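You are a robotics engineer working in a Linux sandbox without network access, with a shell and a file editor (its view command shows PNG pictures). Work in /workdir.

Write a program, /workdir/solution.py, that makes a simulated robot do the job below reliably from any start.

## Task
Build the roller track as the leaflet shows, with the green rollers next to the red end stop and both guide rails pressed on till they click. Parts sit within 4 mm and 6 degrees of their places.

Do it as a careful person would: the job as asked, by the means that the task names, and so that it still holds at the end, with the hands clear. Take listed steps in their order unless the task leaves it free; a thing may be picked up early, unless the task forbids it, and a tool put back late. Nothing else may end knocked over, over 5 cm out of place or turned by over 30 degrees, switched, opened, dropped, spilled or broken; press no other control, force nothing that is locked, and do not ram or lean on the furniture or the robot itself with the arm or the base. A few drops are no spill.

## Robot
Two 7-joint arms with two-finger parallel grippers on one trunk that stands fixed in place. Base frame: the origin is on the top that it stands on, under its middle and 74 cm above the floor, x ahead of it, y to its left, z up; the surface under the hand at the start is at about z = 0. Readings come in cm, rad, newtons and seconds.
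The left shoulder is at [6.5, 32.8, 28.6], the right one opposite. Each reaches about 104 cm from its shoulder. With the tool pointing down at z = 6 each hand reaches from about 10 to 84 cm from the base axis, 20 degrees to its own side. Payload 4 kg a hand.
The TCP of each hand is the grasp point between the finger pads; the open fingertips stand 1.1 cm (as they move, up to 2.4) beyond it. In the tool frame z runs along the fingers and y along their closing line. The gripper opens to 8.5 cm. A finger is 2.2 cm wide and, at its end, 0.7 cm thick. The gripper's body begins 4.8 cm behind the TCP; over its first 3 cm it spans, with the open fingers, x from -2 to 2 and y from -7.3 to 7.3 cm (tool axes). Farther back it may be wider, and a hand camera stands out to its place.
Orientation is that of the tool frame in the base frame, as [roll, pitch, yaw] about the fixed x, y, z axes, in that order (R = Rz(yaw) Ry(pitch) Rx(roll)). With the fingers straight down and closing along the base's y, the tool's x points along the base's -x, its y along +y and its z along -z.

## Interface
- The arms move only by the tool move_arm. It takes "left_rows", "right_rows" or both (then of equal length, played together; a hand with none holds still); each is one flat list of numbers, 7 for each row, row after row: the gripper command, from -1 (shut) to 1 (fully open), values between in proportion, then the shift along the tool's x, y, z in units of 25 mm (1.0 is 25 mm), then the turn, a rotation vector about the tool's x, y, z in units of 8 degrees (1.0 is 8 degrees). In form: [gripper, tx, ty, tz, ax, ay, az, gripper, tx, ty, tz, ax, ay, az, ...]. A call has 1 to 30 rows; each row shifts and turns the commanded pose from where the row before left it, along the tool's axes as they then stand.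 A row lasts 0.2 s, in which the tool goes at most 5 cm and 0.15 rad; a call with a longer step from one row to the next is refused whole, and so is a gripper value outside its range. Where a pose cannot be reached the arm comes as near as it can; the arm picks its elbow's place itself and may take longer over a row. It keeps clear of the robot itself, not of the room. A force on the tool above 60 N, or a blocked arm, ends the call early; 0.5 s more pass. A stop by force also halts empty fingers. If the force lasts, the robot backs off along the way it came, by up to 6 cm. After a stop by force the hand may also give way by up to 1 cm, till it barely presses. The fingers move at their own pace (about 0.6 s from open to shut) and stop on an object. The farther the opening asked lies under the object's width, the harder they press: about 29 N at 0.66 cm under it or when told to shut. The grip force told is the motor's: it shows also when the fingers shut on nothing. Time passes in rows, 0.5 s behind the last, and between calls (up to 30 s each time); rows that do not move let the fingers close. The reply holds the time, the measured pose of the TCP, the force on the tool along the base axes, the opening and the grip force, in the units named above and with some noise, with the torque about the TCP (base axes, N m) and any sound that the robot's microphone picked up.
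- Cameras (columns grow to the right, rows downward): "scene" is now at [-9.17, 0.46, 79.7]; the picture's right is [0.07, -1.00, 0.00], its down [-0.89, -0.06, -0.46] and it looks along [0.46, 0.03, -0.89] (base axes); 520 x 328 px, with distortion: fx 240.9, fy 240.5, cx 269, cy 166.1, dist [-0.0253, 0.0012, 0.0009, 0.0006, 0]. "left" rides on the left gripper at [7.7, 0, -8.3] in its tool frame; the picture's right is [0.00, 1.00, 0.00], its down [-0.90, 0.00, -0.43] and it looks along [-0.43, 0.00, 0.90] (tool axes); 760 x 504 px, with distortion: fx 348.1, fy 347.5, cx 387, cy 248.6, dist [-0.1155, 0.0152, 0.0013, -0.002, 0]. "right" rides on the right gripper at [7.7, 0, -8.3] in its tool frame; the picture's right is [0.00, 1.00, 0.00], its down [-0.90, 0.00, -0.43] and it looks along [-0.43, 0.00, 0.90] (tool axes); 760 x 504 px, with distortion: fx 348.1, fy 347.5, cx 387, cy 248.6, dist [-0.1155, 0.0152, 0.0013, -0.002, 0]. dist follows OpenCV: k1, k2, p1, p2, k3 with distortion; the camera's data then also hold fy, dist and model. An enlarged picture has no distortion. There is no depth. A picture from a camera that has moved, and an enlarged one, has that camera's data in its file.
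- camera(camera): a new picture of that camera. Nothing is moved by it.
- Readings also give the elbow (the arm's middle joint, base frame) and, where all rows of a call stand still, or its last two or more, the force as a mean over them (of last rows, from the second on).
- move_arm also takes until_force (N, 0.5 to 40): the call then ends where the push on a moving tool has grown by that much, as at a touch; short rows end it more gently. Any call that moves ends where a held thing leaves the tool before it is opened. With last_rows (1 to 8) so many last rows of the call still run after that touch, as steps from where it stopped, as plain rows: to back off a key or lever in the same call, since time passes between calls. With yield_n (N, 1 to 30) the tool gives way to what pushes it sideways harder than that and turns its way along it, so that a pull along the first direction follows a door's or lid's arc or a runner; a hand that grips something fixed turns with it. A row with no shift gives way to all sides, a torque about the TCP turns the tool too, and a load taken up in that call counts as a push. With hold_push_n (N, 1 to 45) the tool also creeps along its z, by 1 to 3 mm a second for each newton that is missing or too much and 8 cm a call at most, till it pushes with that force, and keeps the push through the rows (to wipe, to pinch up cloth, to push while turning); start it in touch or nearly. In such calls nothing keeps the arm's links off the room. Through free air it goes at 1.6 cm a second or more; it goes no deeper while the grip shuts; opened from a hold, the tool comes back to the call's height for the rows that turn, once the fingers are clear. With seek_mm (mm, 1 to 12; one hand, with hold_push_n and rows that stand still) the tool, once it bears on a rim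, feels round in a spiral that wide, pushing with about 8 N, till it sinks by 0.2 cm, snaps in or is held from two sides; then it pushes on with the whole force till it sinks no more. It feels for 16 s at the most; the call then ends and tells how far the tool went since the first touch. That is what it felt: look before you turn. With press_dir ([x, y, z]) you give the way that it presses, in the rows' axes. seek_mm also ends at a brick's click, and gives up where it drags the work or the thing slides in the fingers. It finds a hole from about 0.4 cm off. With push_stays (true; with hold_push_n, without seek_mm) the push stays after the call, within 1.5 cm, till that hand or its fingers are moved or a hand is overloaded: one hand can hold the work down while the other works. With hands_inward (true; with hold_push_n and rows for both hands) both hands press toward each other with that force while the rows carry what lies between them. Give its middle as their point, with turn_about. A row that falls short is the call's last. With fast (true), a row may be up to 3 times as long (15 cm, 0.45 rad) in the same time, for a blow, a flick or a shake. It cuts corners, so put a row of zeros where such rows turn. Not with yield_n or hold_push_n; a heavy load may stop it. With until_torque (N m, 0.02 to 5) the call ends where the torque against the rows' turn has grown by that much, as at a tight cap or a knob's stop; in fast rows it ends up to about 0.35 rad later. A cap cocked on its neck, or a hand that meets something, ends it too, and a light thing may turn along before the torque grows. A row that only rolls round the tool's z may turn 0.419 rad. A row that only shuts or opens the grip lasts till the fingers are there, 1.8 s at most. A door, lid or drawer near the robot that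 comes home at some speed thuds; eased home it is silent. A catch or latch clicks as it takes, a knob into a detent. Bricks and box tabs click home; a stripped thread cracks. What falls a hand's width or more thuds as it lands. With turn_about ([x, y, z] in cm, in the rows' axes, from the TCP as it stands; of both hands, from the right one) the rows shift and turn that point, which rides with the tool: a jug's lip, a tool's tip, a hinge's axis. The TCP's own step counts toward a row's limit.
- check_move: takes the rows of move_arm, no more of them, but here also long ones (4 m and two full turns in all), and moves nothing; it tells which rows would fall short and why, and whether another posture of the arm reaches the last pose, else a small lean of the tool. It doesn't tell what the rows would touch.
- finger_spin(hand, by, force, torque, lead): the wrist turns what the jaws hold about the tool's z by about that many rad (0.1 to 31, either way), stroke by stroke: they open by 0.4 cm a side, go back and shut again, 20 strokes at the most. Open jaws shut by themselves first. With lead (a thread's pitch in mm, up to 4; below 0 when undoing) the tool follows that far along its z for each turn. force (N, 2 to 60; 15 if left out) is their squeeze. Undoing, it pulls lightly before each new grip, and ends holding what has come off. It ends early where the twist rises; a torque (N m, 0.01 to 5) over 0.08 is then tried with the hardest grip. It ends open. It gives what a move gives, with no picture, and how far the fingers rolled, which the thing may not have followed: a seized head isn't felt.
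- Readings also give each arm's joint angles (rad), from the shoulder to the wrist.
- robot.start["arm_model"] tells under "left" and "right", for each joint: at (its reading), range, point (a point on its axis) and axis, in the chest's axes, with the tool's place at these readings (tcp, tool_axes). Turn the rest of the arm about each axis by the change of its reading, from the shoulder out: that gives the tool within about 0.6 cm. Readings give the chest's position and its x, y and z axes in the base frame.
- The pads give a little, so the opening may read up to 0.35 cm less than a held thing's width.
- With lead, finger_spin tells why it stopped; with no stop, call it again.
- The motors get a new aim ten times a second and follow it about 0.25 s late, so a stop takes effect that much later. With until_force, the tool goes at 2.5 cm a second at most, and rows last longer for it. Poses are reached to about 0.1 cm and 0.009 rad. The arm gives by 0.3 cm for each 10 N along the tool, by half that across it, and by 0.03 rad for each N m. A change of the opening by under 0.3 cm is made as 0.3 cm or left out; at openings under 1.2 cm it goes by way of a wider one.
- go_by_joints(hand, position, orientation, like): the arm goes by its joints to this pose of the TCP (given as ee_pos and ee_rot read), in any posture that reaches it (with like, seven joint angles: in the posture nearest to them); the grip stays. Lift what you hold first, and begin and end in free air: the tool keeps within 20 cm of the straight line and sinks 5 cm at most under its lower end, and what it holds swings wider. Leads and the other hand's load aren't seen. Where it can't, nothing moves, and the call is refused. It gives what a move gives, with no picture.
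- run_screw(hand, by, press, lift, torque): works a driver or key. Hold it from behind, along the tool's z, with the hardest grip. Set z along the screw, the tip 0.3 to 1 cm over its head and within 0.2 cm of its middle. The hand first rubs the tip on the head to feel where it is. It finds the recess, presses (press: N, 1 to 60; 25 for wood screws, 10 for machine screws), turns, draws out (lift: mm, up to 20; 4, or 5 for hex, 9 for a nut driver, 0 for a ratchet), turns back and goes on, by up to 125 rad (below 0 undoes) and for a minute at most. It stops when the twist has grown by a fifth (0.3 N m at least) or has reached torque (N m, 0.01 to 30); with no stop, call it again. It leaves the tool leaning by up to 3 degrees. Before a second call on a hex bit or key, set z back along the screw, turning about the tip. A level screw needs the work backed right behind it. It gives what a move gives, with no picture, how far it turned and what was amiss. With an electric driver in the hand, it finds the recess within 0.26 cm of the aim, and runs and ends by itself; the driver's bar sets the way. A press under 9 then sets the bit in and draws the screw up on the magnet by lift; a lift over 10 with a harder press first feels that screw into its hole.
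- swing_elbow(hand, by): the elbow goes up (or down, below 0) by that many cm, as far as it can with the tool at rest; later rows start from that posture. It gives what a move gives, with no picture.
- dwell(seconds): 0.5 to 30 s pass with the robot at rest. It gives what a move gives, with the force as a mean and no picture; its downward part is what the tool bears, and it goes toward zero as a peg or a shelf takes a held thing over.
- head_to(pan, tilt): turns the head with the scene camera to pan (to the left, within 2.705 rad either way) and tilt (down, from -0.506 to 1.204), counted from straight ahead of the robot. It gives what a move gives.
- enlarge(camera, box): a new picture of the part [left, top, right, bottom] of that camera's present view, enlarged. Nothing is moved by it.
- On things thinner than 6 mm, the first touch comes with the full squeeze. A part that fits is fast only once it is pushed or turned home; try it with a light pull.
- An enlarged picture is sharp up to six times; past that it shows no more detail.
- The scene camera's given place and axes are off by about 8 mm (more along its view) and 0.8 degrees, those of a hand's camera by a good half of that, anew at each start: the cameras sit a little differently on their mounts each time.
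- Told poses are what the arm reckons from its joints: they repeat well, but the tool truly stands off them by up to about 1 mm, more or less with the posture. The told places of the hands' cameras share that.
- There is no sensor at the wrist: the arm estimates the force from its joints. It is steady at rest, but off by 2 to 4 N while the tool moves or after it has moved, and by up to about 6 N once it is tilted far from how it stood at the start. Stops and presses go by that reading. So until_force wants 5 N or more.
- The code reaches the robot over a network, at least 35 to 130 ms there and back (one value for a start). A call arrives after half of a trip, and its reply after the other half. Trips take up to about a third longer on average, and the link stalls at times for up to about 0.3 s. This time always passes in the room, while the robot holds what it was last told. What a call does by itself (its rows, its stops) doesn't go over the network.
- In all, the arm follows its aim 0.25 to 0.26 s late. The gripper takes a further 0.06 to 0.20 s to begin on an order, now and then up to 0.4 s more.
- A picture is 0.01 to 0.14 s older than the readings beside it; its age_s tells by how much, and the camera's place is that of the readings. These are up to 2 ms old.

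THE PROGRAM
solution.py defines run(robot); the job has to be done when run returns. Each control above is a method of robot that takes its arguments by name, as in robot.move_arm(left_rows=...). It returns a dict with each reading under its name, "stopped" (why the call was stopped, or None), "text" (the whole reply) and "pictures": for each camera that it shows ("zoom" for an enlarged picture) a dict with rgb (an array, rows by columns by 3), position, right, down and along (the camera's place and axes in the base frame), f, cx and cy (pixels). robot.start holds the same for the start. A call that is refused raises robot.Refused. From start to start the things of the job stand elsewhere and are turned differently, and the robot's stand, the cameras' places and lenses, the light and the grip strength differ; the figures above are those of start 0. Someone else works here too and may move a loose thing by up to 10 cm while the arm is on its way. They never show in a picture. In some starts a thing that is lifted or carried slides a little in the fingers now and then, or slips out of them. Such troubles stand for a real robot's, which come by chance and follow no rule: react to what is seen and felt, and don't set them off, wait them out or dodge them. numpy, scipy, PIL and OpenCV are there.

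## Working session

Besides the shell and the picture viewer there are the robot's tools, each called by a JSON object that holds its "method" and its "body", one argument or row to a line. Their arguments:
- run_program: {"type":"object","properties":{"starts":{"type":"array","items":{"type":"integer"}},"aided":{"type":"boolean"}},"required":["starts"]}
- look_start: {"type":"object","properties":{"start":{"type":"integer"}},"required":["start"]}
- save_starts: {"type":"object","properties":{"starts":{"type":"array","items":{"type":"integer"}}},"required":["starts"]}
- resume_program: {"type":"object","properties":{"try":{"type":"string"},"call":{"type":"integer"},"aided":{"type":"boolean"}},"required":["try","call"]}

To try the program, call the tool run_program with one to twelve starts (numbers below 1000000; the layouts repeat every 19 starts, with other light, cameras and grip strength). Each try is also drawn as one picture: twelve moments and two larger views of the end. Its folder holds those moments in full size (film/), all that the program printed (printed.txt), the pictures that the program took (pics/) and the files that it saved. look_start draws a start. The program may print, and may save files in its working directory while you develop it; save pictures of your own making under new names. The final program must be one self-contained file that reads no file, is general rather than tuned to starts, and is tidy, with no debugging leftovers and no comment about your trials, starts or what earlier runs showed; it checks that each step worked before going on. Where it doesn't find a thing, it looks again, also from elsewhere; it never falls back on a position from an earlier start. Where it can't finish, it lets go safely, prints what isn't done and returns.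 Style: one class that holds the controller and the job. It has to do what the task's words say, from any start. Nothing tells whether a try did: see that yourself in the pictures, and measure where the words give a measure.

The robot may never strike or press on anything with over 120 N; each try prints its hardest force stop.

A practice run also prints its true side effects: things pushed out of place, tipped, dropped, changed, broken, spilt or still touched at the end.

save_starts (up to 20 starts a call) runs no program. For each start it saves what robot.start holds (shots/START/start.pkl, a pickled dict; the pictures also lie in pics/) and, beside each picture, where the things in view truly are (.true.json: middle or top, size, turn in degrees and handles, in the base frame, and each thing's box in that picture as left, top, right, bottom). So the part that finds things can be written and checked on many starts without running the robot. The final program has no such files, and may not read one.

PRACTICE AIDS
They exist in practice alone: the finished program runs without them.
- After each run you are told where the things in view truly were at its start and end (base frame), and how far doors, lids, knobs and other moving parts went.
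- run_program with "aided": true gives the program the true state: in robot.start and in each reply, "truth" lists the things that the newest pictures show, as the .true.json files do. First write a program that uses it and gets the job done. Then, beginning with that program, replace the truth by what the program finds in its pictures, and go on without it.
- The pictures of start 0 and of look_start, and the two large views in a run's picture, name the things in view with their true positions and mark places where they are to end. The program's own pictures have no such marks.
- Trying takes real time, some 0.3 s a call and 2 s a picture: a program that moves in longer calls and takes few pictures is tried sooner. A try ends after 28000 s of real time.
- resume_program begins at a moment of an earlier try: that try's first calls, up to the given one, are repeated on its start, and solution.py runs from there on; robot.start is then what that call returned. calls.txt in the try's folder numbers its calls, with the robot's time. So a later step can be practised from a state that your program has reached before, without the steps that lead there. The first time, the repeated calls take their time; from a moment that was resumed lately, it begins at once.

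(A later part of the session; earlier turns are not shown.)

```bash
cd /workdir && cp dev/core.py solution.py && wc -l solution.py && python3 -c "import ast;ast.parse(open('solution.py').read())" && sed -n 1,330p solution.py
```

```text
1319 solution.py
"""Builds the roller track: steel rollers, green rollers, end stop, guide rails.

Lengths are in cm. A pose is a 4 x 4 matrix. A part's own axes are x along its
length, y across it and z along its holes, with the origin in its middle; the
frame's origin is under its middle, with x toward the end stop.
"""
import itertools
import re
from functools import partial
from types import SimpleNamespace

import cv2
import numpy as np
from numpy.linalg import inv, norm
from scipy.optimize import least_squares
from scipy.spatial.distance import cdist
from scipy.spatial.transform import Rotation

HANDS = ('left', 'right')
SIDE = {'left': 1, 'right': -1}
SHOULDER = np.array([6.3, 33.0, 28.6])
UPPER_ARM, FOREARM, HAND_LENGTH = 42.1, 31.4, 31.0
FULL_OPENING = 8.52
BOARD_THICKNESS = 1.2
TRANSIT = 15.0                  # an empty hand travels with its TCP at least this high
TOUCH = 7.0                     # N
LIKELY, CLEAR = 0.5, 0.75       # shares of a part's edges that match in the pictures

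HALF = {'steel': (6.02, 1.4, 1.4), 'green': (6.02, 1.4, 1.4), 'stop': (5.5, 0.9, 2.5),
        'rail': (15.3, 0.7, 1.1), 'frame': (15.5, 7.6, 2.2)}
NAME = {'steel': 'steel roller', 'green': 'green roller', 'stop': 'end stop', 'rail': 'guide rail'}
ROLLERS = ('steel', 'green')
HOLE_AT = {'stop': 3.5, 'rail': 13.8}
HOLE_RADIUS = {'stop': 0.388, 'rail': 0.356}
AXLE_END, AXLE_RADIUS, TIP_RADIUS, CAP_RADIUS, CHAMFER = 7.41, 0.395, 0.3, 1.15, 0.28
WALL_IN, BAR_IN, SLOT_FLOOR, WALL_TOP, PIN_TOP = 6.2, 13.05, 3.0, 4.4, 5.7
SLOTS = 4.36 * (np.arange(6) - 2.5)
RAIL_AT, STOP_AT = 6.9, 14.3
AXLE_HEIGHT = 3.37

# Per kind: the TCP's places along the part, its height over the part's middle and the tool's leans
# in degrees, each with the first choice first; for a part that is upright and for one on its side.
ROLLER_GRIP = ((0, -1.5, -3, -4.6), 1.5, (0, 15, -15, 28))
GRIP = {'steel': ROLLER_GRIP, 'green': ROLLER_GRIP, 'stop': ((0, -1.5, -3), 2.7, (22, 30, 10, 0, -15)),
        'rail': ((-6.6, -5.4, -8, -9.5), 2.0, (0, 12, 24))}
SIDE_GRIP = {'stop': ((-3.7,), 1.5, (0, -15)), 'rail': ((-7.3, -9), 1.95, (0, 12, -12))}
TAKEOVER_AT = {'stop': -1.7, 'rail': -7.3}
MEETING = (35, 0, 20)           # where one hand passes a part to the other


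def pose(position=(0, 0, 0), yaw=0.0, pitch=0.0, roll=0.0):
    """A pose from a position and angles in degrees."""
    result = np.eye(4)
    result[:3, :3] = Rotation.from_euler('xyz', [roll, pitch, yaw], degrees=True).as_matrix()
    result[:3, 3] = position
    return result


def twist(values):
    """A pose from a shift and a rotation vector."""
    result = np.eye(4)
    result[:3, :3] = Rotation.from_rotvec(values[3:6]).as_matrix()
    result[:3, 3] = values[:3]
    return result


DOWN = pose(pitch=180)
ABOUT_FACE = pose(yaw=180)
UPRIGHT, ON_SIDE = np.eye(4), pose(roll=90)     # the stances: turns to axes whose z is up as the part lies
EITHER_WAY = (np.eye(4), ABOUT_FACE)

# The leaflet's steps: the kind of part and its seat in the frame's axes.
STEPS = ([('steel', pose((x, 0, AXLE_HEIGHT), 90)) for x in SLOTS[:4]]
         + [('green', pose((x, 0, AXLE_HEIGHT), 90)) for x in SLOTS[4:]]
         + [('stop', pose((STOP_AT, 0, SLOT_FLOOR + HALF['stop'][2]), 90))]
         + [('rail', pose((0, y, WALL_TOP + HALF['rail'][2]))) for y in (RAIL_AT, -RAIL_AT)])
# How far above its seat a part first meets the frame or a pin.
ENTRY = {'steel': 2.6, 'green': 2.6, 'stop': PIN_TOP - SLOT_FLOOR, 'rail': PIN_TOP - WALL_TOP}


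def raised(place, height):
    return pose((0, 0, height)) @ place


def carry(place, points):
    return points @ place[:3, :3].T + place[:3, 3]


def turn_between(a, b):
    """The rotation vector from a to b, in a's axes."""
    return Rotation.from_matrix(a[:3, :3].T @ b[:3, :3]).as_rotvec()


def heading(place):
    """The yaw in degrees, told by the y axis, so that it holds for a leaning tool too."""
    return np.degrees(np.arctan2(-place[0, 1], place[1, 1]))


def lying(middle, direction, roll=0.0):
    """The pose of a part whose length runs in a direction."""
    x, y, z = direction / norm(direction)
    return pose(middle, np.degrees(np.arctan2(y, x)), -np.degrees(np.arcsin(z)), roll)


def levelled(place):
    return lying(place[:3, 3], place[:3, 0] * [1, 1, 0])


def facing(place, eye):
    """A pose with the same origin and x axis, and its z axis as near as can be toward an eye."""
    along = place[:3, 0]
    across = np.cross(eye - place[:3, 3], along)
    across /= norm(across)
    result = place.copy()
    result[:3, :3] = np.array([along, across, np.cross(along, across)]).T
    return result


def twisted(place, about, values):
    """A pose after a twist that is given in the axes of another pose."""
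    return about @ twist(values) @ inv(about) @ place


def half_height(kind, place):
    """How far a part reaches above and below its middle."""
    if kind in ROLLERS:
        return abs(place[2, 0]) * HALF[kind][0] + norm(place[2, 1:3]) * HALF[kind][1]
    return np.abs(place[2, :3]) @ HALF[kind]


def width_of(kind, stance):
    return 2 * np.abs(stance[:3, 1]) @ HALF[kind]


def spine(kind, place):
    """Points along a part's long axis."""
    return carry(place, np.outer(np.linspace(-0.9, 0.9, 20), (HALF[kind][0], 0, 0)))


def wrap(angle, period=360):
    return (angle + period / 2) % period - period / 2


def other_than(hand):
    return HANDS[1 - HANDS.index(hand)]


def posture(hand, tool):
    """The joint angles, in degrees, that reach a pose of the tool with the elbow straight up."""
    wrist = tool[:3, 3] - HAND_LENGTH * tool[:3, 2] - SHOULDER * [1, SIDE[hand], 1]
    bend = np.arccos(np.clip((wrist @ wrist - UPPER_ARM ** 2 - FOREARM ** 2) / (2 * UPPER_ARM * FOREARM), -1, 1))
    stoop = (np.arctan2(norm(wrist[:2]), wrist[2])
             - np.arctan2(FOREARM * np.sin(bend), UPPER_ARM + FOREARM * np.cos(bend)))
    bearing, stoop, bend = np.degrees([np.arctan2(wrist[1], wrist[0]), stoop, bend])
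    from_forearm = inv(pose(yaw=bearing, pitch=stoop + bend)) @ tool @ ABOUT_FACE
    spin, nod, roll = Rotation.from_matrix(from_forearm[:3, :3]).as_euler('ZYZ', degrees=True)
    return np.array([-SIDE[hand] * bearing, stoop, 0, bend, SIDE[hand] * spin, nod, SIDE[hand] * roll])


def strain(hand, tool):
    """How awkward a pose of the tool is for an arm; over 100 where it is out of reach."""
    _, _, _, bend, spin, nod, roll = np.abs(posture(hand, tool))
    within_reach = 35 < bend < 142 and spin < 130 and 12 < nod < 102 and roll < 165
    camera_outward = max(tool[0, 0], 0) * ramp(tool[0, 3], 25, 45)
    return (100 * (not within_reach) + (roll / 100) ** 2 + 4 * ramp(bend, 130, 142) + 4 * ramp(-nod, -35, -12)
            + 30 * camera_outward)


def ramp(values, low, high):
    return np.clip((values - low) / (high - low), 0, 1)


def line(a, b, count):
    """Edge samples, as rows of point and direction, along a straight edge."""
    a, b = np.array(a, float), np.array(b, float)
    share = (np.arange(count) + 0.8) / (count + 0.6)
    return np.hstack([a + share[:, None] * (b - a), np.tile((b - a) / norm(b - a), (count, 1))])


def circle(centre, radius, count, axis=2):
    """Edge samples round a circle that is square to one of the axes."""
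    angle = np.arange(count) * 2 * np.pi / count
    u, v = np.eye(3)[(axis + 1) % 3], np.eye(3)[(axis + 2) % 3]
    cos, sin = np.cos(angle)[:, None], np.sin(angle)[:, None]
    return np.hstack([centre + radius * (cos * u + sin * v), cos * v - sin * u])


def flanks(a, b, radius, eye, count):
    """Edge samples along the two outlines of a cylinder, as seen from eye."""
    a, b = np.array(a, float), np.array(b, float)
    axis = (b - a) / norm(b - a)
    toward = eye - a - axis * ((eye - a) @ axis)
    sine = min(radius / norm(toward), 0.99)
    toward /= norm(toward)
    across = np.cross(axis, toward) * np.sqrt(1 - sine ** 2)
    shifts = (radius * (sine * toward + across), radius * (sine * toward - across))
    return np.vstack([line(a + shift, b + shift, count) for shift in shifts])


def solids(kind):
    """Boxes (low and high corner) that stand for a part where it hides something."""
    if kind != 'frame':
        return np.array([[np.negative(HALF[kind]), HALF[kind]]])
    length, width = HALF['frame'][:2]
    boxes = [[(BAR_IN, -WALL_IN, 0), (length, WALL_IN, SLOT_FLOOR)],
             [(-length, WALL_IN, 0), (length, width, SLOT_FLOOR)]]
    for a, b in zip(np.r_[-length, SLOTS + 0.65], np.r_[SLOTS - 0.65, length]):
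        boxes.append([(a, WALL_IN, SLOT_FLOOR), (b, width, WALL_TOP)])
    boxes = np.array(boxes)
    return np.sort(np.vstack([boxes, boxes * [-1, -1, 1]]), axis=1)


def inside(kind, place, points):
    """Which of the points lie in a part."""
    local = carry(inv(place), points)
    if kind in ROLLERS:
        radius = np.where(np.abs(local[:, 0]) < HALF[kind][0], HALF[kind][1], AXLE_RADIUS)
        return (np.abs(local[:, 0]) < AXLE_END) & (norm(local[:, 1:], axis=1) < radius)
    boxes = solids(kind)[:, None]
    return ((local > boxes[:, :, 0]) & (local < boxes[:, :, 1])).all(2).any(0)


def runs_through(kind, place, things):
    """Whether a part at a place would run through one of the things, given as (kind, pose)."""
    return any(inside(other, where, spine(kind, place)).sum() > 3 for other, where in things)


def hidden(eye, points, boxes):
    """Which of the points lie behind one of the boxes."""
    rays = points - eye
    length = norm(rays, axis=1, keepdims=True)
    rays = rays / length + 1e-9
    reach = (boxes[None] - eye) / rays[:, None, None]
    enter, leave = reach.min(2).max(2), reach.max(2).min(2)
    return (np.minimum(leave, length) - np.maximum(enter, 0) > 0.06).any(1)


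def frame_edges(eye):
    length, width = HALF['frame'][:2]
    edges = []
    for s in (-1, 1):
        edges += [line((-12.5, s * WALL_IN, 0), (12.5, s * WALL_IN, 0), 16),
                  line((-12, s * width, 0), (12, s * width, 0), 16)]
        for a, b in zip(np.r_[-length, SLOTS + 0.6], np.r_[SLOTS - 0.6, length]):
            edges += [line((a, s * y, WALL_TOP), (b, s * y, WALL_TOP), 5) for y in (WALL_IN, width)]
        for x in (-length, length):
            edges.append(line((x, s * WALL_IN, WALL_TOP), (x, s * width, WALL_TOP), 4))
        for x, sign in itertools.product(SLOTS, (-1, 1)):
            rim = x + sign * (0.45 if sign * (eye[0] - x) > 0 else 0.6)
            top = WALL_TOP - (0.2 if sign * (eye[0] - x) > 0 else 0.02)
            edges.append(line((rim, s * WALL_IN, top), (rim, s * width, top), 2))
        for x, z in itertools.product((BAR_IN, length), (0, SLOT_FLOOR)):
            edges.append(line((s * x, -WALL_IN, z), (s * x, WALL_IN, z), 12))
        for x, y, foot in ((HOLE_AT['rail'], RAIL_AT, WALL_TOP), (-HOLE_AT['rail'], RAIL_AT, WALL_TOP),
                           (STOP_AT, HOLE_AT['stop'], SLOT_FLOOR)):
            edges += [flanks((x, s * y, foot + 0.3), (x, s * y, PIN_TOP - 0.3), 0.28, eye, 4),
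                      circle((x, s * y, PIN_TOP - 0.05), 0.2, 8)]
    edges = np.vstack(edges)
    return edges[~hidden(eye, edges[:, :3], solids('frame'))]


def roller_edges(eye):
    length, radius = HALF['steel'][:2]
    edges = [flanks((0.8 - length, 0, 0), (length - 0.8, 0, 0), radius, eye, 22)]
    for s in (-1, 1):
        cap = (length, CAP_RADIUS) if s * eye[0] > length - 3 else (length - CHAMFER, radius - 0.02)
        tip_side = -1 if s * eye[0] > AXLE_END else 1
        for x, size, count, side in ((*cap, 32, 1), (AXLE_END, TIP_RADIUS, 14, tip_side)):
            rim = circle((s * x, 0, 0), size, count, axis=0)
            edges.append(rim[side * rim[:, 1:3] @ eye[1:] > 0.3 * size * norm(eye[1:])])
        edges.append(flanks((s * (length + 0.1), 0, 0), (s * (AXLE_END - 0.1), 0, 0), AXLE_RADIUS, eye, 5))
    edges = np.vstack(edges)
    body = np.array([[(-length, -1.25, -1.25), (length, 1.25, 1.25)]])
    return edges[~((np.abs(edges[:, 0]) > length + 0.01) & hidden(eye, edges[:, :3], body))]


def block_edges(kind, eye):
    x, y, z = HALF[kind]
    edges = []
    for a, b in itertools.product((-1, 1), repeat=2):
        edges += [line((-x, a * y, b * z), (x, a * y, b * z), int(20 + 4 * x)),
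                  line((a * x, -y, b * z), (a * x, y, b * z), 8),
                  line((a * x, b * y, -z), (a * x, b * y, z), 16 if abs(eye[1]) > abs(eye[2]) else 5)]
    edges = np.vstack(edges)
    edges = [edges[~hidden(eye, edges[:, :3], np.array([[(-x, -y, -z), (x, y, z)]]))]]
    if abs(eye[2]) > z + 2:
        edges += [circle((s * HOLE_AT[kind], 0, np.sign(eye[2]) * z), HOLE_RADIUS[kind], 16) for s in (-1, 1)]
    return np.vstack(edges)


def edges_of(kind, eye):
    """The edges that a part shows to an eye, in the part's axes."""
    if kind == 'frame':
        return frame_edges(eye)
    return roller_edges(eye) if kind in ROLLERS else block_edges(kind, eye)


def fingertip(opening):
    """How far the fingertips stand beyond the TCP."""
    return np.sqrt(5.7 ** 2 - (opening / 2 - 0.49) ** 2) - 3.24


def gripper_hulls(opening):
    """Convex point sets, in the tool's axes, that cover the gripper."""
    y, tip = opening / 2, fingertip(opening)
    knuckle = tip - 4.35
    outlines = ((1.2, [(y - 0.05, tip + 0.1), (y + 0.9, tip + 0.1), (y + 1.9, knuckle + 1.8),
                       (y + 1.9, knuckle), (y - 0.05, knuckle)]),
                (2.0, [(y + 0.15, knuckle + 0.6), (y + 3.3, knuckle + 0.4), (y + 5.5, -6.0),
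                       (0.6 + y / 4, -6.0)]),
                (2.0, [(0, -5.5), (4, -5.5), (4, -7.0), (0, -7.0)]))
    return [np.array([(sx * x, sy * b, c) for sx in (-1, 1) for b, c in outline])
            for x, outline in outlines for sy in (-1, 1)]


def gripper_points(opening):
    """Points, in the tool's axes, on the fingers, their linkage and the camera."""
    y, tip = opening / 2, fingertip(opening)
    outline = [(y + thickness, tip - back) for back, outer in ((0, 0.85), (1.2, 1.2), (2.5, 1.8), (4, 3.3))
               for thickness in (0, outer)] + [(y + 5.3, -6)]
    fingers = [(x, side * b, c) for x in (-1.2, 0, 1.2) for side in (-1, 1) for b, c in outline]
    return np.array(fingers + list(itertools.product((6, 10), (-4, 0, 4), (-7,))))


def project(view, points):
    """Pixels of points that are given in the camera's axes."""
    depth = np.maximum(points[..., 2], 1e-3)
    x, y = points[..., 0] / depth, points[..., 1] / depth
    square = np.minimum(x * x + y * y, 4.0)
    k1, k2, p1, p2, k3 = view.dist
```

{"method": "run_program", "body": {
  "starts": [100,101,102,103,104,105,106,107,108,109],
  "aided": false
}}

```text
start 100: the program ran to its end; ended at 566 s after 321 calls; force stops 0; side effects: none; picture: runs/038_start100/film.png
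truly, at the start (base frame, cm): steel roller middle [32.5, 35.0, 2.6], turned 0.0 degrees; steel roller middle [44.5, 35.0, 2.6], turned 0.0 degrees; steel roller middle [32.5, -29.5, 2.6], turned 0.0 degrees; steel roller middle [44.5, -29.5, 2.6], turned 0.0 degrees; green brake roller middle [38.5, 35.0, 2.6], turned 0.0 degrees; green brake roller middle [38.5, -29.5, 2.6], turned 0.0 degrees; end stop middle [26.5, 35.0, 3.7], turned 0.0 degrees; guide rail middle [33.5, -14.5, 2.3], turned 0.0 degrees; guide rail middle [33.5, -18.9, 2.3], turned 0.0 degrees; leaflet middle [59.9, 8.0, 13.3], turned -90.0 degrees; brown work board middle [32.5, 5.0, 0.9], turned -90.0 degrees; bundle of card pads middle [60.6, 57.0, 1.4], turned -87.0 degrees; track frame middle [32.5, 15.0, 4.1], turned 0.0 degrees; orange t-shirt middle [60.1, -34.3, 4.0], its own corners (two of the hem, then the upper outer ends) [[55.7, -35.0, 0.6], [60.2, -35.0, 0.5], [65.7, -41.9, 0.5], [58.6, -23.3, 0.5]], the middle of its top edge [64.7, -32.6, 0.6], 19% lying open; white clothes tub middle [60.2, -33.5, 3.8], turned -89.0 degrees
truly, at the end (base frame, cm): steel roller middle [34.6, 15.0, 4.6], turned 0.0 degrees; steel roller middle [30.2, 14.9, 4.6], turned 0.0 degrees; steel roller middle [25.8, 15.0, 4.6], turned 0.0 degrees; steel roller middle [21.4, 14.9, 4.6], turned 0.0 degrees; green brake roller middle [39.1, 15.0, 4.6], turned 0.0 degrees; green brake roller middle [43.4, 14.9, 4.6], turned 0.0 degrees; end stop middle [46.8, 15.0, 6.7], turned 0.0 degrees; guide rail middle [32.5, 21.8, 6.7], turned 0.0 degrees; guide rail middle [32.5, 8.0, 6.7], turned 0.0 degrees; orange t-shirt middle [60.1, -34.3, 4.0], its own corners (two of the hem, then the upper outer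 ends) [[55.7, -35.0, 0.6], [60.2, -35.0, 0.5], [65.7, -41.9, 0.5], [58.6, -23.3, 0.5]], the middle of its top edge [64.7, -32.6, 0.6], 19% lying open; white clothes tub middle [60.2, -33.5, 3.8], turned -89.0 degrees; bundle of card pads middle [60.6, 57.0, 1.4], turned -87.0 degrees; track frame middle [32.5, 14.9, 4.1], turned 0.0 degrees; leaflet middle [59.9, 8.0, 13.3], turned -90.0 degrees
Setback: the right hand was stopped: stopped (right hand): the held thing left the tool; the commanded pose is now the measured one
Setback: the steel roller is not in the fingers
Setback: the right hand was stopped: stopped in row 3 (right hand): the held thing left the tool; the commanded pose is now the measured one
Setback: the guide rail is not in the fingers
The roller track is built.

start 101: the program did not end by itself; ended at 82 s after 36 calls; force stops 0; side effects: none; picture: runs/038_start101/film.png
truly, at the start (base frame, cm): steel roller middle [32.5, 35.0, 2.6], turned 0.0 degrees; steel roller middle [44.5, 35.0, 2.6], turned 0.0 degrees; steel roller middle [32.5, -29.5, 2.6], turned 0.0 degrees; steel roller middle [44.5, -29.5, 2.6], turned 0.0 degrees; green brake roller middle [38.5, 32.4, 2.6], turned 3.0 degrees; green brake roller middle [38.5, -29.5, 2.6], turned 0.0 degrees; end stop middle [26.5, 35.0, 3.7], turned 0.0 degrees; guide rail middle [33.5, -14.5, 2.3], turned 0.0 degrees; guide rail middle [33.5, -18.9, 2.3], turned 0.0 degrees; brown work board middle [32.5, 5.0, 0.9], turned -90.0 degrees; leaflet middle [59.9, 8.0, 13.3], turned -90.0 degrees; track frame middle [32.5, 15.0, 4.1], turned 0.0 degrees; bundle of card pads middle [60.6, 57.0, 1.4], turned -87.0 degrees
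truly, at the end (base frame, cm): steel roller middle [32.5, 35.0, 2.6], turned 0.0 degrees; steel roller middle [44.5, 35.0, 2.6], turned 0.0 degrees; steel roller middle [32.5, -29.5, 2.6], turned 0.0 degrees; steel roller middle [44.5, -29.5, 2.6], turned 0.0 degrees; green brake roller middle [38.5, 32.4, 2.6], turned 3.0 degrees; green brake roller middle [38.5, -29.5, 2.6], turned 0.0 degrees; end stop middle [26.5, 35.0, 3.7], turned 0.0 degrees; guide rail middle [33.5, -14.5, 2.3], turned 0.0 degrees; guide rail middle [33.5, -18.9, 2.3], turned 0.0 degrees; track frame middle [32.5, 15.0, 4.1], turned 0.0 degrees; brown work board middle [32.5, 5.0, 0.9], turned -90.0 degrees; leaflet middle [59.9, 8.0, 13.3], turned -90.0 degrees; bundle of card pads middle [60.6, 57.0, 1.4], turned -87.0 degrees

start 102: the program ran to its end; ended at 514 s after 323 calls; force stops 0; side effects: none; picture: runs/038_start102/film.png
truly, at the start (base frame, cm): steel roller middle [32.5, 35.0, 2.6], turned 0.0 degrees; steel roller middle [44.5, 35.0, 2.6], turned 0.0 degrees; steel roller middle [32.5, -29.5, 2.6], turned 0.0 degrees; steel roller middle [44.6, -33.7, 2.6], turned 180.0 degrees; green brake roller middle [38.5, 35.0, 2.6], turned 0.0 degrees; green brake roller middle [38.5, -29.5, 2.6], turned 0.0 degrees; end stop middle [26.5, 35.0, 3.7], turned 0.0 degrees; guide rail middle [33.5, -14.5, 2.3], turned 0.0 degrees; guide rail middle [33.5, -18.9, 2.3], turned 0.0 degrees; brown work board middle [32.5, 5.0, 0.9], turned -90.0 degrees; leaflet middle [59.9, 8.0, 13.3], turned -90.0 degrees; track frame middle [32.5, 15.0, 4.1], turned 0.0 degrees; bundle of card pads middle [60.6, 57.0, 1.4], turned -87.0 degrees
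truly, at the end (base frame, cm): steel roller middle [34.6, 14.9, 4.6], turned 0.0 degrees; steel roller middle [30.3, 15.0, 4.6], turned 0.0 degrees; steel roller middle [25.9, 15.0, 4.6], turned 0.0 degrees; steel roller middle [21.4, 15.0, 4.6], turned 180.0 degrees; green brake roller middle [39.1, 14.9, 4.6], turned 0.0 degrees; green brake roller middle [43.5, 14.8, 4.6], turned 0.0 degrees; end stop middle [46.7, 14.9, 6.7], turned 0.0 degrees; guide rail middle [32.5, 21.8, 6.7], turned 0.0 degrees; guide rail middle [32.5, 8.0, 6.7], turned 0.0 degrees; orange t-shirt middle [59.7, -34.8, 4.0], its own corners (two of the hem, then the upper outer ends) [[55.3, -35.4, 0.6], [59.8, -35.5, 0.5], [65.2, -42.5, 0.5], [58.4, -23.7, 0.5]], the middle of its top edge [64.4, -33.2, 0.6], 19% lying open; white clothes tub middle [59.9, -34.0, 3.8], turned -90.0 degrees; bundle of card pads middle [60.6, 57.0, 1.4], turned -87.0 degrees; track frame middle [32.5, 14.9, 4.1], turned 0.0 degrees; leaflet middle [59.9, 8.0, 13.3], turned -90.0 degrees
Setback: the left hand was stopped: stopped (left hand): the held thing left the tool; the commanded pose is now the measured one
Setback: the steel roller is not in the fingers
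The roller track is built.

start 103: the program ran to its end; ended at 544 s after 338 calls; force stops 0; side effects: none; picture: runs/038_start103/film.png
truly, at the start (base frame, cm): steel roller middle [32.5, 30.0, 2.6], turned 0.0 degrees; steel roller middle [44.5, 30.0, 2.6], turned 0.0 degrees; steel roller middle [32.5, -34.5, 2.6], turned 0.0 degrees; steel roller middle [44.5, -34.5, 2.6], turned 0.0 degrees; green brake roller middle [38.5, 30.0, 2.6], turned 0.0 degrees; green brake roller middle [38.5, -34.5, 2.6], turned 0.0 degrees; end stop middle [26.5, 30.0, 3.7], turned 0.0 degrees; guide rail middle [33.5, -19.5, 2.3], turned 0.0 degrees; guide rail middle [33.5, -23.9, 2.3], turned 0.0 degrees; leaflet middle [59.9, 3.0, 13.3], turned -90.0 degrees; brown work board middle [32.5, 0.0, 0.9], turned -90.0 degrees; track frame middle [32.5, 10.0, 4.1], turned 0.0 degrees; bundle of card pads middle [60.6, 52.0, 1.4], turned -87.0 degrees; orange t-shirt middle [59.7, -39.8, 4.0], its own corners (two of the hem, then the upper outer ends) [[55.3, -40.4, 0.6], [59.8, -40.5, 0.5], [65.2, -47.5, 0.5], [58.4, -28.7, 0.5]], the middle of its top edge [64.4, -38.2, 0.6], 19% lying open; white clothes tub middle [59.9, -39.0, 3.8], turned -90.0 degrees
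truly, at the end (base frame, cm): steel roller middle [30.3, 9.9, 4.6], turned 0.0 degrees; steel roller middle [25.8, 9.9, 4.6], turned 0.0 degrees; steel roller middle [34.7, 9.9, 4.6], turned 0.0 degrees; steel roller middle [21.5, 9.9, 4.6], turned 0.0 degrees; green brake roller middle [43.5, 10.0, 4.6], turned 0.0 degrees; green brake roller middle [39.0, 10.1, 4.6], turned 0.0 degrees; end stop middle [46.8, 10.0, 6.7], turned 0.0 degrees; guide rail middle [32.5, 16.9, 6.7], turned 0.0 degrees; guide rail middle [32.5, 3.1, 6.7], turned 0.0 degrees; orange t-shirt middle [59.7, -39.8, 4.0], its own corners (two of the hem, then the upper outer ends) [[55.3, -40.4, 0.6], [59.8, -40.5, 0.5], [65.2, -47.5, 0.5], [58.4, -28.7, 0.5]], the middle of its top edge [64.4, -38.2, 0.6], 19% lying open; white clothes tub middle [59.9, -39.0, 3.8], turned -90.0 degrees; bundle of card pads middle [60.6, 52.0, 1.4], turned -87.0 degrees; track frame middle [32.5, 10.0, 4.1], turned 0.0 degrees
The roller track is built.

start 104: the program ran to its end; ended at 466 s after 294 calls; force stops 0; side effects: none; picture: runs/038_start104/film.png
truly, at the start (base frame, cm): steel roller middle [32.5, 35.0, 2.6], turned 0.0 degrees; steel roller middle [44.5, 35.0, 2.6], turned 0.0 degrees; steel roller middle [32.5, -29.5, 2.6], turned 0.0 degrees; steel roller middle [44.5, -29.5, 2.6], turned 0.0 degrees; green brake roller middle [38.5, 35.0, 2.6], turned 0.0 degrees; green brake roller middle [38.5, -29.5, 2.6], turned 0.0 degrees; end stop middle [26.5, 35.0, 3.7], turned 0.0 degrees; guide rail middle [33.5, -14.5, 2.3], turned 0.0 degrees; guide rail middle [33.5, -18.9, 2.3], turned 0.0 degrees; leaflet middle [59.9, 8.0, 13.3], turned -90.0 degrees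; brown work board middle [32.5, 5.0, 0.9], turned -90.0 degrees; bundle of card pads middle [60.6, 57.0, 1.4], turned -87.0 degrees; track frame middle [32.5, 15.0, 4.1], turned 0.0 degrees; orange t-shirt middle [59.7, -34.8, 4.0], its own corners (two of the hem, then the upper outer ends) [[55.3, -35.4, 0.6], [59.8, -35.5, 0.5], [65.2, -42.5, 0.5], [58.4, -23.7, 0.5]], the middle of its top edge [64.4, -33.2, 0.6], 19% lying open; white clothes tub middle [59.9, -34.0, 3.8], turned -90.0 degrees
truly, at the end (base frame, cm): steel roller middle [34.6, 15.0, 4.6], turned 0.0 degrees; steel roller middle [30.3, 14.8, 4.6], turned 0.0 degrees; steel roller middle [25.8, 14.9, 4.6], turned 0.0 degrees; steel roller middle [21.5, 14.9, 4.6], turned 0.0 degrees; green brake roller middle [39.0, 14.8, 4.6], turned 0.0 degrees; green brake roller middle [43.4, 14.8, 4.6], turned 0.0 degrees; end stop middle [46.7, 14.9, 6.7], turned 0.0 degrees; guide rail middle [32.5, 21.8, 6.7], turned 0.0 degrees; guide rail middle [32.5, 8.0, 6.7], turned 0.0 degrees; orange t-shirt middle [59.7, -34.8, 4.0], its own corners (two of the hem, then the upper outer ends) [[55.3, -35.4, 0.6], [59.8, -35.5, 0.5], [65.2, -42.5, 0.5], [58.4, -23.7, 0.5]], the middle of its top edge [64.4, -33.2, 0.6], 19% lying open; white clothes tub middle [59.9, -34.0, 3.8], turned -90.0 degrees; bundle of card pads middle [60.6, 57.0, 1.4], turned -87.0 degrees; track frame middle [32.5, 14.9, 4.1], turned 0.0 degrees; leaflet middle [59.9, 8.0, 13.3], turned -90.0 degrees
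The roller track is built.

start 105: the program ran to its end; ended at 536 s after 304 calls; force stops 0; side effects: none; picture: runs/038_start105/film.png
truly, at the start (base frame, cm): steel roller middle [32.5, 35.0, 2.6], turned 0.0 degrees; steel roller middle [44.5, 35.0, 2.6], turned 0.0 degrees; steel roller middle [32.5, -29.5, 2.6], turned 0.0 degrees; steel roller middle [44.5, -29.5, 2.6], turned 0.0 degrees; green brake roller middle [38.5, 35.0, 2.6], turned 0.0 degrees; green brake roller middle [38.5, -29.5, 2.6], turned 0.0 degrees; end stop middle [26.5, 35.0, 3.7], turned 0.0 degrees; guide rail middle [33.5, -14.5, 2.3], turned 0.0 degrees; guide rail middle [33.5, -18.9, 2.3], turned 0.0 degrees; bundle of card pads middle [60.6, 57.0, 1.4], turned -87.0 degrees; brown work board middle [32.5, 5.0, 0.9], turned -90.0 degrees; leaflet middle [59.9, 8.0, 13.3], turned -90.0 degrees; track frame middle [32.5, 15.0, 4.1], turned 0.0 degrees
truly, at the end (base frame, cm): steel roller middle [34.7, 14.8, 4.6], turned 0.0 degrees; steel roller middle [30.3, 14.9, 4.6], turned 0.0 degrees; steel roller middle [25.9, 15.0, 4.6], turned 0.0 degrees; steel roller middle [21.5, 15.0, 4.6], turned 0.0 degrees; green brake roller middle [39.0, 15.0, 4.6], turned 0.0 degrees; green brake roller middle [43.4, 15.0, 4.6], turned 0.0 degrees; end stop middle [46.8, 15.0, 6.7], turned 0.0 degrees; guide rail middle [32.5, 21.8, 6.7], turned 0.0 degrees; guide rail middle [32.5, 8.0, 6.7], turned 0.0 degrees; orange t-shirt middle [59.7, -34.8, 4.0], its own corners (two of the hem, then the upper outer ends) [[55.3, -35.4, 0.6], [59.8, -35.5, 0.5], [65.2, -42.5, 0.5], [58.4, -23.7, 0.5]], the middle of its top edge [64.4, -33.2, 0.6], 19% lying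 open; white clothes tub middle [59.9, -34.0, 3.8], turned -90.0 degrees; bundle of card pads middle [60.6, 57.0, 1.4], turned -87.0 degrees; track frame middle [32.5, 14.9, 4.1], turned 0.0 degrees; leaflet middle [59.9, 8.0, 13.3], turned -90.0 degrees
Setback: the guide rail is not where it was
The roller track is built.

start 106: the program ran to its end; ended at 505 s after 305 calls; force stops 0; side effects: none; picture: runs/038_start106/film.png
truly, at the start (base frame, cm): steel roller middle [32.5, 35.0, 2.6], turned 0.0 degrees; steel roller middle [44.5, 35.0, 2.6], turned 0.0 degrees; steel roller middle [32.5, -29.5, 2.6], turned 0.0 degrees; steel roller middle [44.5, -29.5, 2.6], turned 0.0 degrees; green brake roller middle [38.5, 35.0, 2.6], turned 0.0 degrees; green brake roller middle [38.5, -29.5, 2.6], turned 0.0 degrees; end stop middle [26.5, 35.0, 3.7], turned 0.0 degrees; guide rail middle [33.5, -14.5, 2.3], turned 0.0 degrees; guide rail middle [33.5, -18.9, 2.3], turned 0.0 degrees; brown work board middle [32.5, 5.0, 0.9], turned -90.0 degrees; track frame middle [32.5, 15.0, 4.1], turned 0.0 degrees; leaflet middle [59.9, 8.0, 13.3], turned -90.0 degrees; bundle of card pads middle [60.6, 57.0, 1.4], turned -87.0 degrees
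truly, at the end (base frame, cm): steel roller middle [34.6, 14.9, 4.6], turned 0.0 degrees; steel roller middle [30.2, 14.9, 4.6], turned 0.0 degrees; steel roller middle [25.9, 15.0, 4.6], turned 0.0 degrees; steel roller middle [21.4, 14.9, 4.6], turned 0.0 degrees; green brake roller middle [39.1, 14.8, 4.6], turned 0.0 degrees; green brake roller middle [43.4, 14.8, 4.6], turned 0.0 degrees; end stop middle [46.7, 14.8, 6.7], turned 0.0 degrees; guide rail middle [32.4, 21.8, 6.7], turned 0.0 degrees; guide rail middle [32.4, 8.0, 6.7], turned 0.0 degrees; orange t-shirt middle [59.7, -34.8, 4.0], its own corners (two of the hem, then the upper outer ends) [[55.3, -35.4, 0.6], [59.8, -35.5, 0.5], [65.2, -42.5, 0.5], [58.4, -23.7, 0.5]], the middle of its top edge [64.4, -33.2, 0.6], 19% lying open; white clothes tub middle [59.9, -34.0, 3.8], turned -90.0 degrees; bundle of card pads middle [60.6, 57.0, 1.4], turned -87.0 degrees; track frame middle [32.4, 14.9, 4.1], turned 0.0 degrees; leaflet middle [59.9, 8.0, 13.3], turned -90.0 degrees
Setback: the guide rail is not where it was
The roller track is built.

start 107: the program ran to its end; ended at 534 s after 243 calls; force stops 0; side effects: none; picture: runs/038_start107/film.png
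truly, at the start (base frame, cm): steel roller middle [32.5, 35.0, 2.6], turned 0.0 degrees; steel roller middle [44.5, 35.0, 2.6], turned 0.0 degrees; steel roller middle [32.5, -29.5, 2.6], turned 0.0 degrees; steel roller middle [44.5, -29.5, 2.6], turned 0.0 degrees; green brake roller middle [38.5, 35.0, 2.6], turned 0.0 degrees; green brake roller middle [38.5, -29.5, 2.6], turned 0.0 degrees; end stop middle [26.5, 35.0, 3.7], turned 0.0 degrees; guide rail middle [33.5, -14.5, 2.3], turned 0.0 degrees; guide rail middle [33.5, -18.9, 2.3], turned 0.0 degrees; brown work board middle [32.5, 5.0, 0.9], turned -90.0 degrees; leaflet middle [59.9, 8.0, 13.3], turned -90.0 degrees; track frame middle [32.5, 15.0, 4.1], turned 0.0 degrees; bundle of card pads middle [60.6, 57.0, 1.4], turned -87.0 degrees
truly, at the end (base frame, cm): steel roller middle [34.7, 14.8, 4.6], turned 0.0 degrees; steel roller middle [30.2, 14.8, 4.6], turned 0.0 degrees; steel roller middle [25.8, 14.9, 4.6], turned 0.0 degrees; steel roller middle [21.5, 14.9, 4.6], turned 0.0 degrees; green brake roller middle [39.0, 14.9, 4.6], turned 0.0 degrees; green brake roller middle [43.4, 14.8, 4.6], turned 0.0 degrees; end stop middle [23.1, 37.1, 2.1], turned 167.0 degrees; guide rail middle [33.5, -14.5, 2.3], turned 0.0 degrees; guide rail middle [33.5, -18.9, 2.3], turned 0.0 degrees; orange t-shirt middle [59.7, -34.8, 4.0], its own corners (two of the hem, then the upper outer ends) [[55.3, -35.4, 0.6], [59.8, -35.5, 0.5], [65.2, -42.5, 0.5], [58.4, -23.7, 0.5]], the middle of its top edge [64.4, -33.2, 0.6], 19% lying open; white clothes tub middle [59.9, -34.0, 3.8], turned -90.0 degrees; bundle of card pads middle [60.6, 57.0, 1.4], turned -87.0 degrees; track frame middle [32.5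, 14.9, 4.1], turned 0.0 degrees; leaflet middle [59.9, 8.0, 13.3], turned -90.0 degrees
Setback: the right hand was stopped: stopped in row 2 (right hand): the held thing left the tool; the commanded pose is now the measured one
Setback: the end stop is not in the fingers
Setback: the end stop lies out of reach
Setback: the end stop lies out of reach
Setback: the end stop lies out of reach
Setback: the end stop lies out of reach
Setback: the end stop lies out of reach
Setback: the end stop lies out of reach
Giving up: it has been tried too often
Not done: end stop of step 7, guide rail of step 8, guide rail of step 9

start 108: the program ran to its end; ended at 459 s after 285 calls; force stops 0; side effects: none; picture: runs/038_start108/film.png
truly, at the start (base frame, cm): steel roller middle [32.5, 35.0, 2.6], turned 0.0 degrees; steel roller middle [44.5, 35.0, 2.6], turned 0.0 degrees; steel roller middle [32.5, -29.5, 2.6], turned 0.0 degrees; steel roller middle [44.5, -29.5, 2.6], turned 0.0 degrees; green brake roller middle [38.5, 35.0, 2.6], turned 0.0 degrees; green brake roller middle [38.5, -29.5, 2.6], turned 0.0 degrees; end stop middle [26.5, 35.0, 3.7], turned 0.0 degrees; guide rail middle [33.5, -14.5, 2.3], turned 0.0 degrees; guide rail middle [33.5, -18.9, 2.3], turned 0.0 degrees; brown work board middle [32.5, 5.0, 0.9], turned -90.0 degrees; track frame middle [32.5, 15.0, 4.1], turned 0.0 degrees; leaflet middle [59.9, 8.0, 13.3], turned -90.0 degrees; bundle of card pads middle [60.6, 57.0, 1.4], turned -87.0 degrees
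truly, at the end (base frame, cm): steel roller middle [34.7, 14.9, 4.6], turned 0.0 degrees; steel roller middle [30.2, 14.9, 4.6], turned 0.0 degrees; steel roller middle [25.9, 15.0, 4.6], turned 0.0 degrees; steel roller middle [21.5, 14.9, 4.6], turned 0.0 degrees; green brake roller middle [39.1, 14.9, 4.6], turned 0.0 degrees; green brake roller middle [43.5, 14.9, 4.6], turned 0.0 degrees; end stop middle [46.8, 14.8, 6.7], turned 0.0 degrees; guide rail middle [32.5, 21.8, 6.7], turned 0.0 degrees; guide rail middle [32.5, 8.0, 6.7], turned 0.0 degrees; orange t-shirt middle [59.7, -34.7, 4.0], its own corners (two of the hem, then the upper outer ends) [[55.3, -35.4, 0.6], [59.8, -35.5, 0.5], [65.2, -42.5, 0.5], [58.4, -23.7, 0.5]], the middle of its top edge [64.4, -33.2, 0.6], 19% lying open; white clothes tub middle [59.9, -34.0, 3.8], turned -90.0 degrees; bundle of card pads middle [60.6, 57.0, 1.4], turned -87.0 degrees; track frame middle [32.5, 14.9, 4.1], turned 0.0 degrees; leaflet middle [59.9, 8.0, 13.3], turned -90.0 degrees
The roller track is built.

start 109: the program ran to its end; ended at 468 s after 285 calls; force stops 0; side effects: none; picture: runs/038_start109/film.png
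truly, at the start (base frame, cm): steel roller middle [32.5, 35.0, 2.6], turned 0.0 degrees; steel roller middle [44.5, 35.0, 2.6], turned 0.0 degrees; steel roller middle [32.5, -29.5, 2.6], turned 0.0 degrees; steel roller middle [44.5, -29.5, 2.6], turned 0.0 degrees; green brake roller middle [38.5, 35.0, 2.6], turned 0.0 degrees; green brake roller middle [38.5, -29.5, 2.6], turned 0.0 degrees; end stop middle [26.5, 35.0, 3.7], turned 0.0 degrees; guide rail middle [33.5, -14.5, 2.3], turned 0.0 degrees; guide rail middle [33.5, -18.9, 2.3], turned 0.0 degrees; brown work board middle [32.5, 5.0, 0.9], turned -90.0 degrees; leaflet middle [59.9, 8.0, 13.3], turned -90.0 degrees; bundle of card pads middle [60.6, 57.0, 1.4], turned -87.0 degrees; track frame middle [32.5, 15.0, 4.1], turned 0.0 degrees
truly, at the end (base frame, cm): steel roller middle [34.7, 15.0, 4.6], turned 0.0 degrees; steel roller middle [30.2, 14.9, 4.6], turned 0.0 degrees; steel roller middle [25.8, 15.0, 4.6], turned 0.0 degrees; steel roller middle [21.4, 14.8, 4.6], turned 0.0 degrees; green brake roller middle [39.1, 14.9, 4.6], turned 0.0 degrees; green brake roller middle [43.4, 14.9, 4.6], turned 0.0 degrees; end stop middle [46.7, 14.9, 6.7], turned 0.0 degrees; guide rail middle [32.5, 21.8, 6.7], turned 0.0 degrees; guide rail middle [32.5, 8.0, 6.7], turned 0.0 degrees; orange t-shirt middle [59.7, -34.8, 4.0], its own corners (two of the hem, then the upper outer ends) [[55.3, -35.4, 0.6], [59.8, -35.5, 0.5], [65.2, -42.5, 0.5], [58.4, -23.7, 0.5]], the middle of its top edge [64.4, -33.2, 0.6], 19% lying open; white clothes tub middle [59.9, -34.0, 3.8], turned -90.0 degrees; bundle of card pads middle [60.6, 57.0, 1.4], turned -87.0 degrees; track frame middle [32.5,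 14.9, 4.1], turned 0.0 degrees; leaflet middle [59.9, 8.0, 13.3], turned -90.0 degrees
The roller track is built.
```

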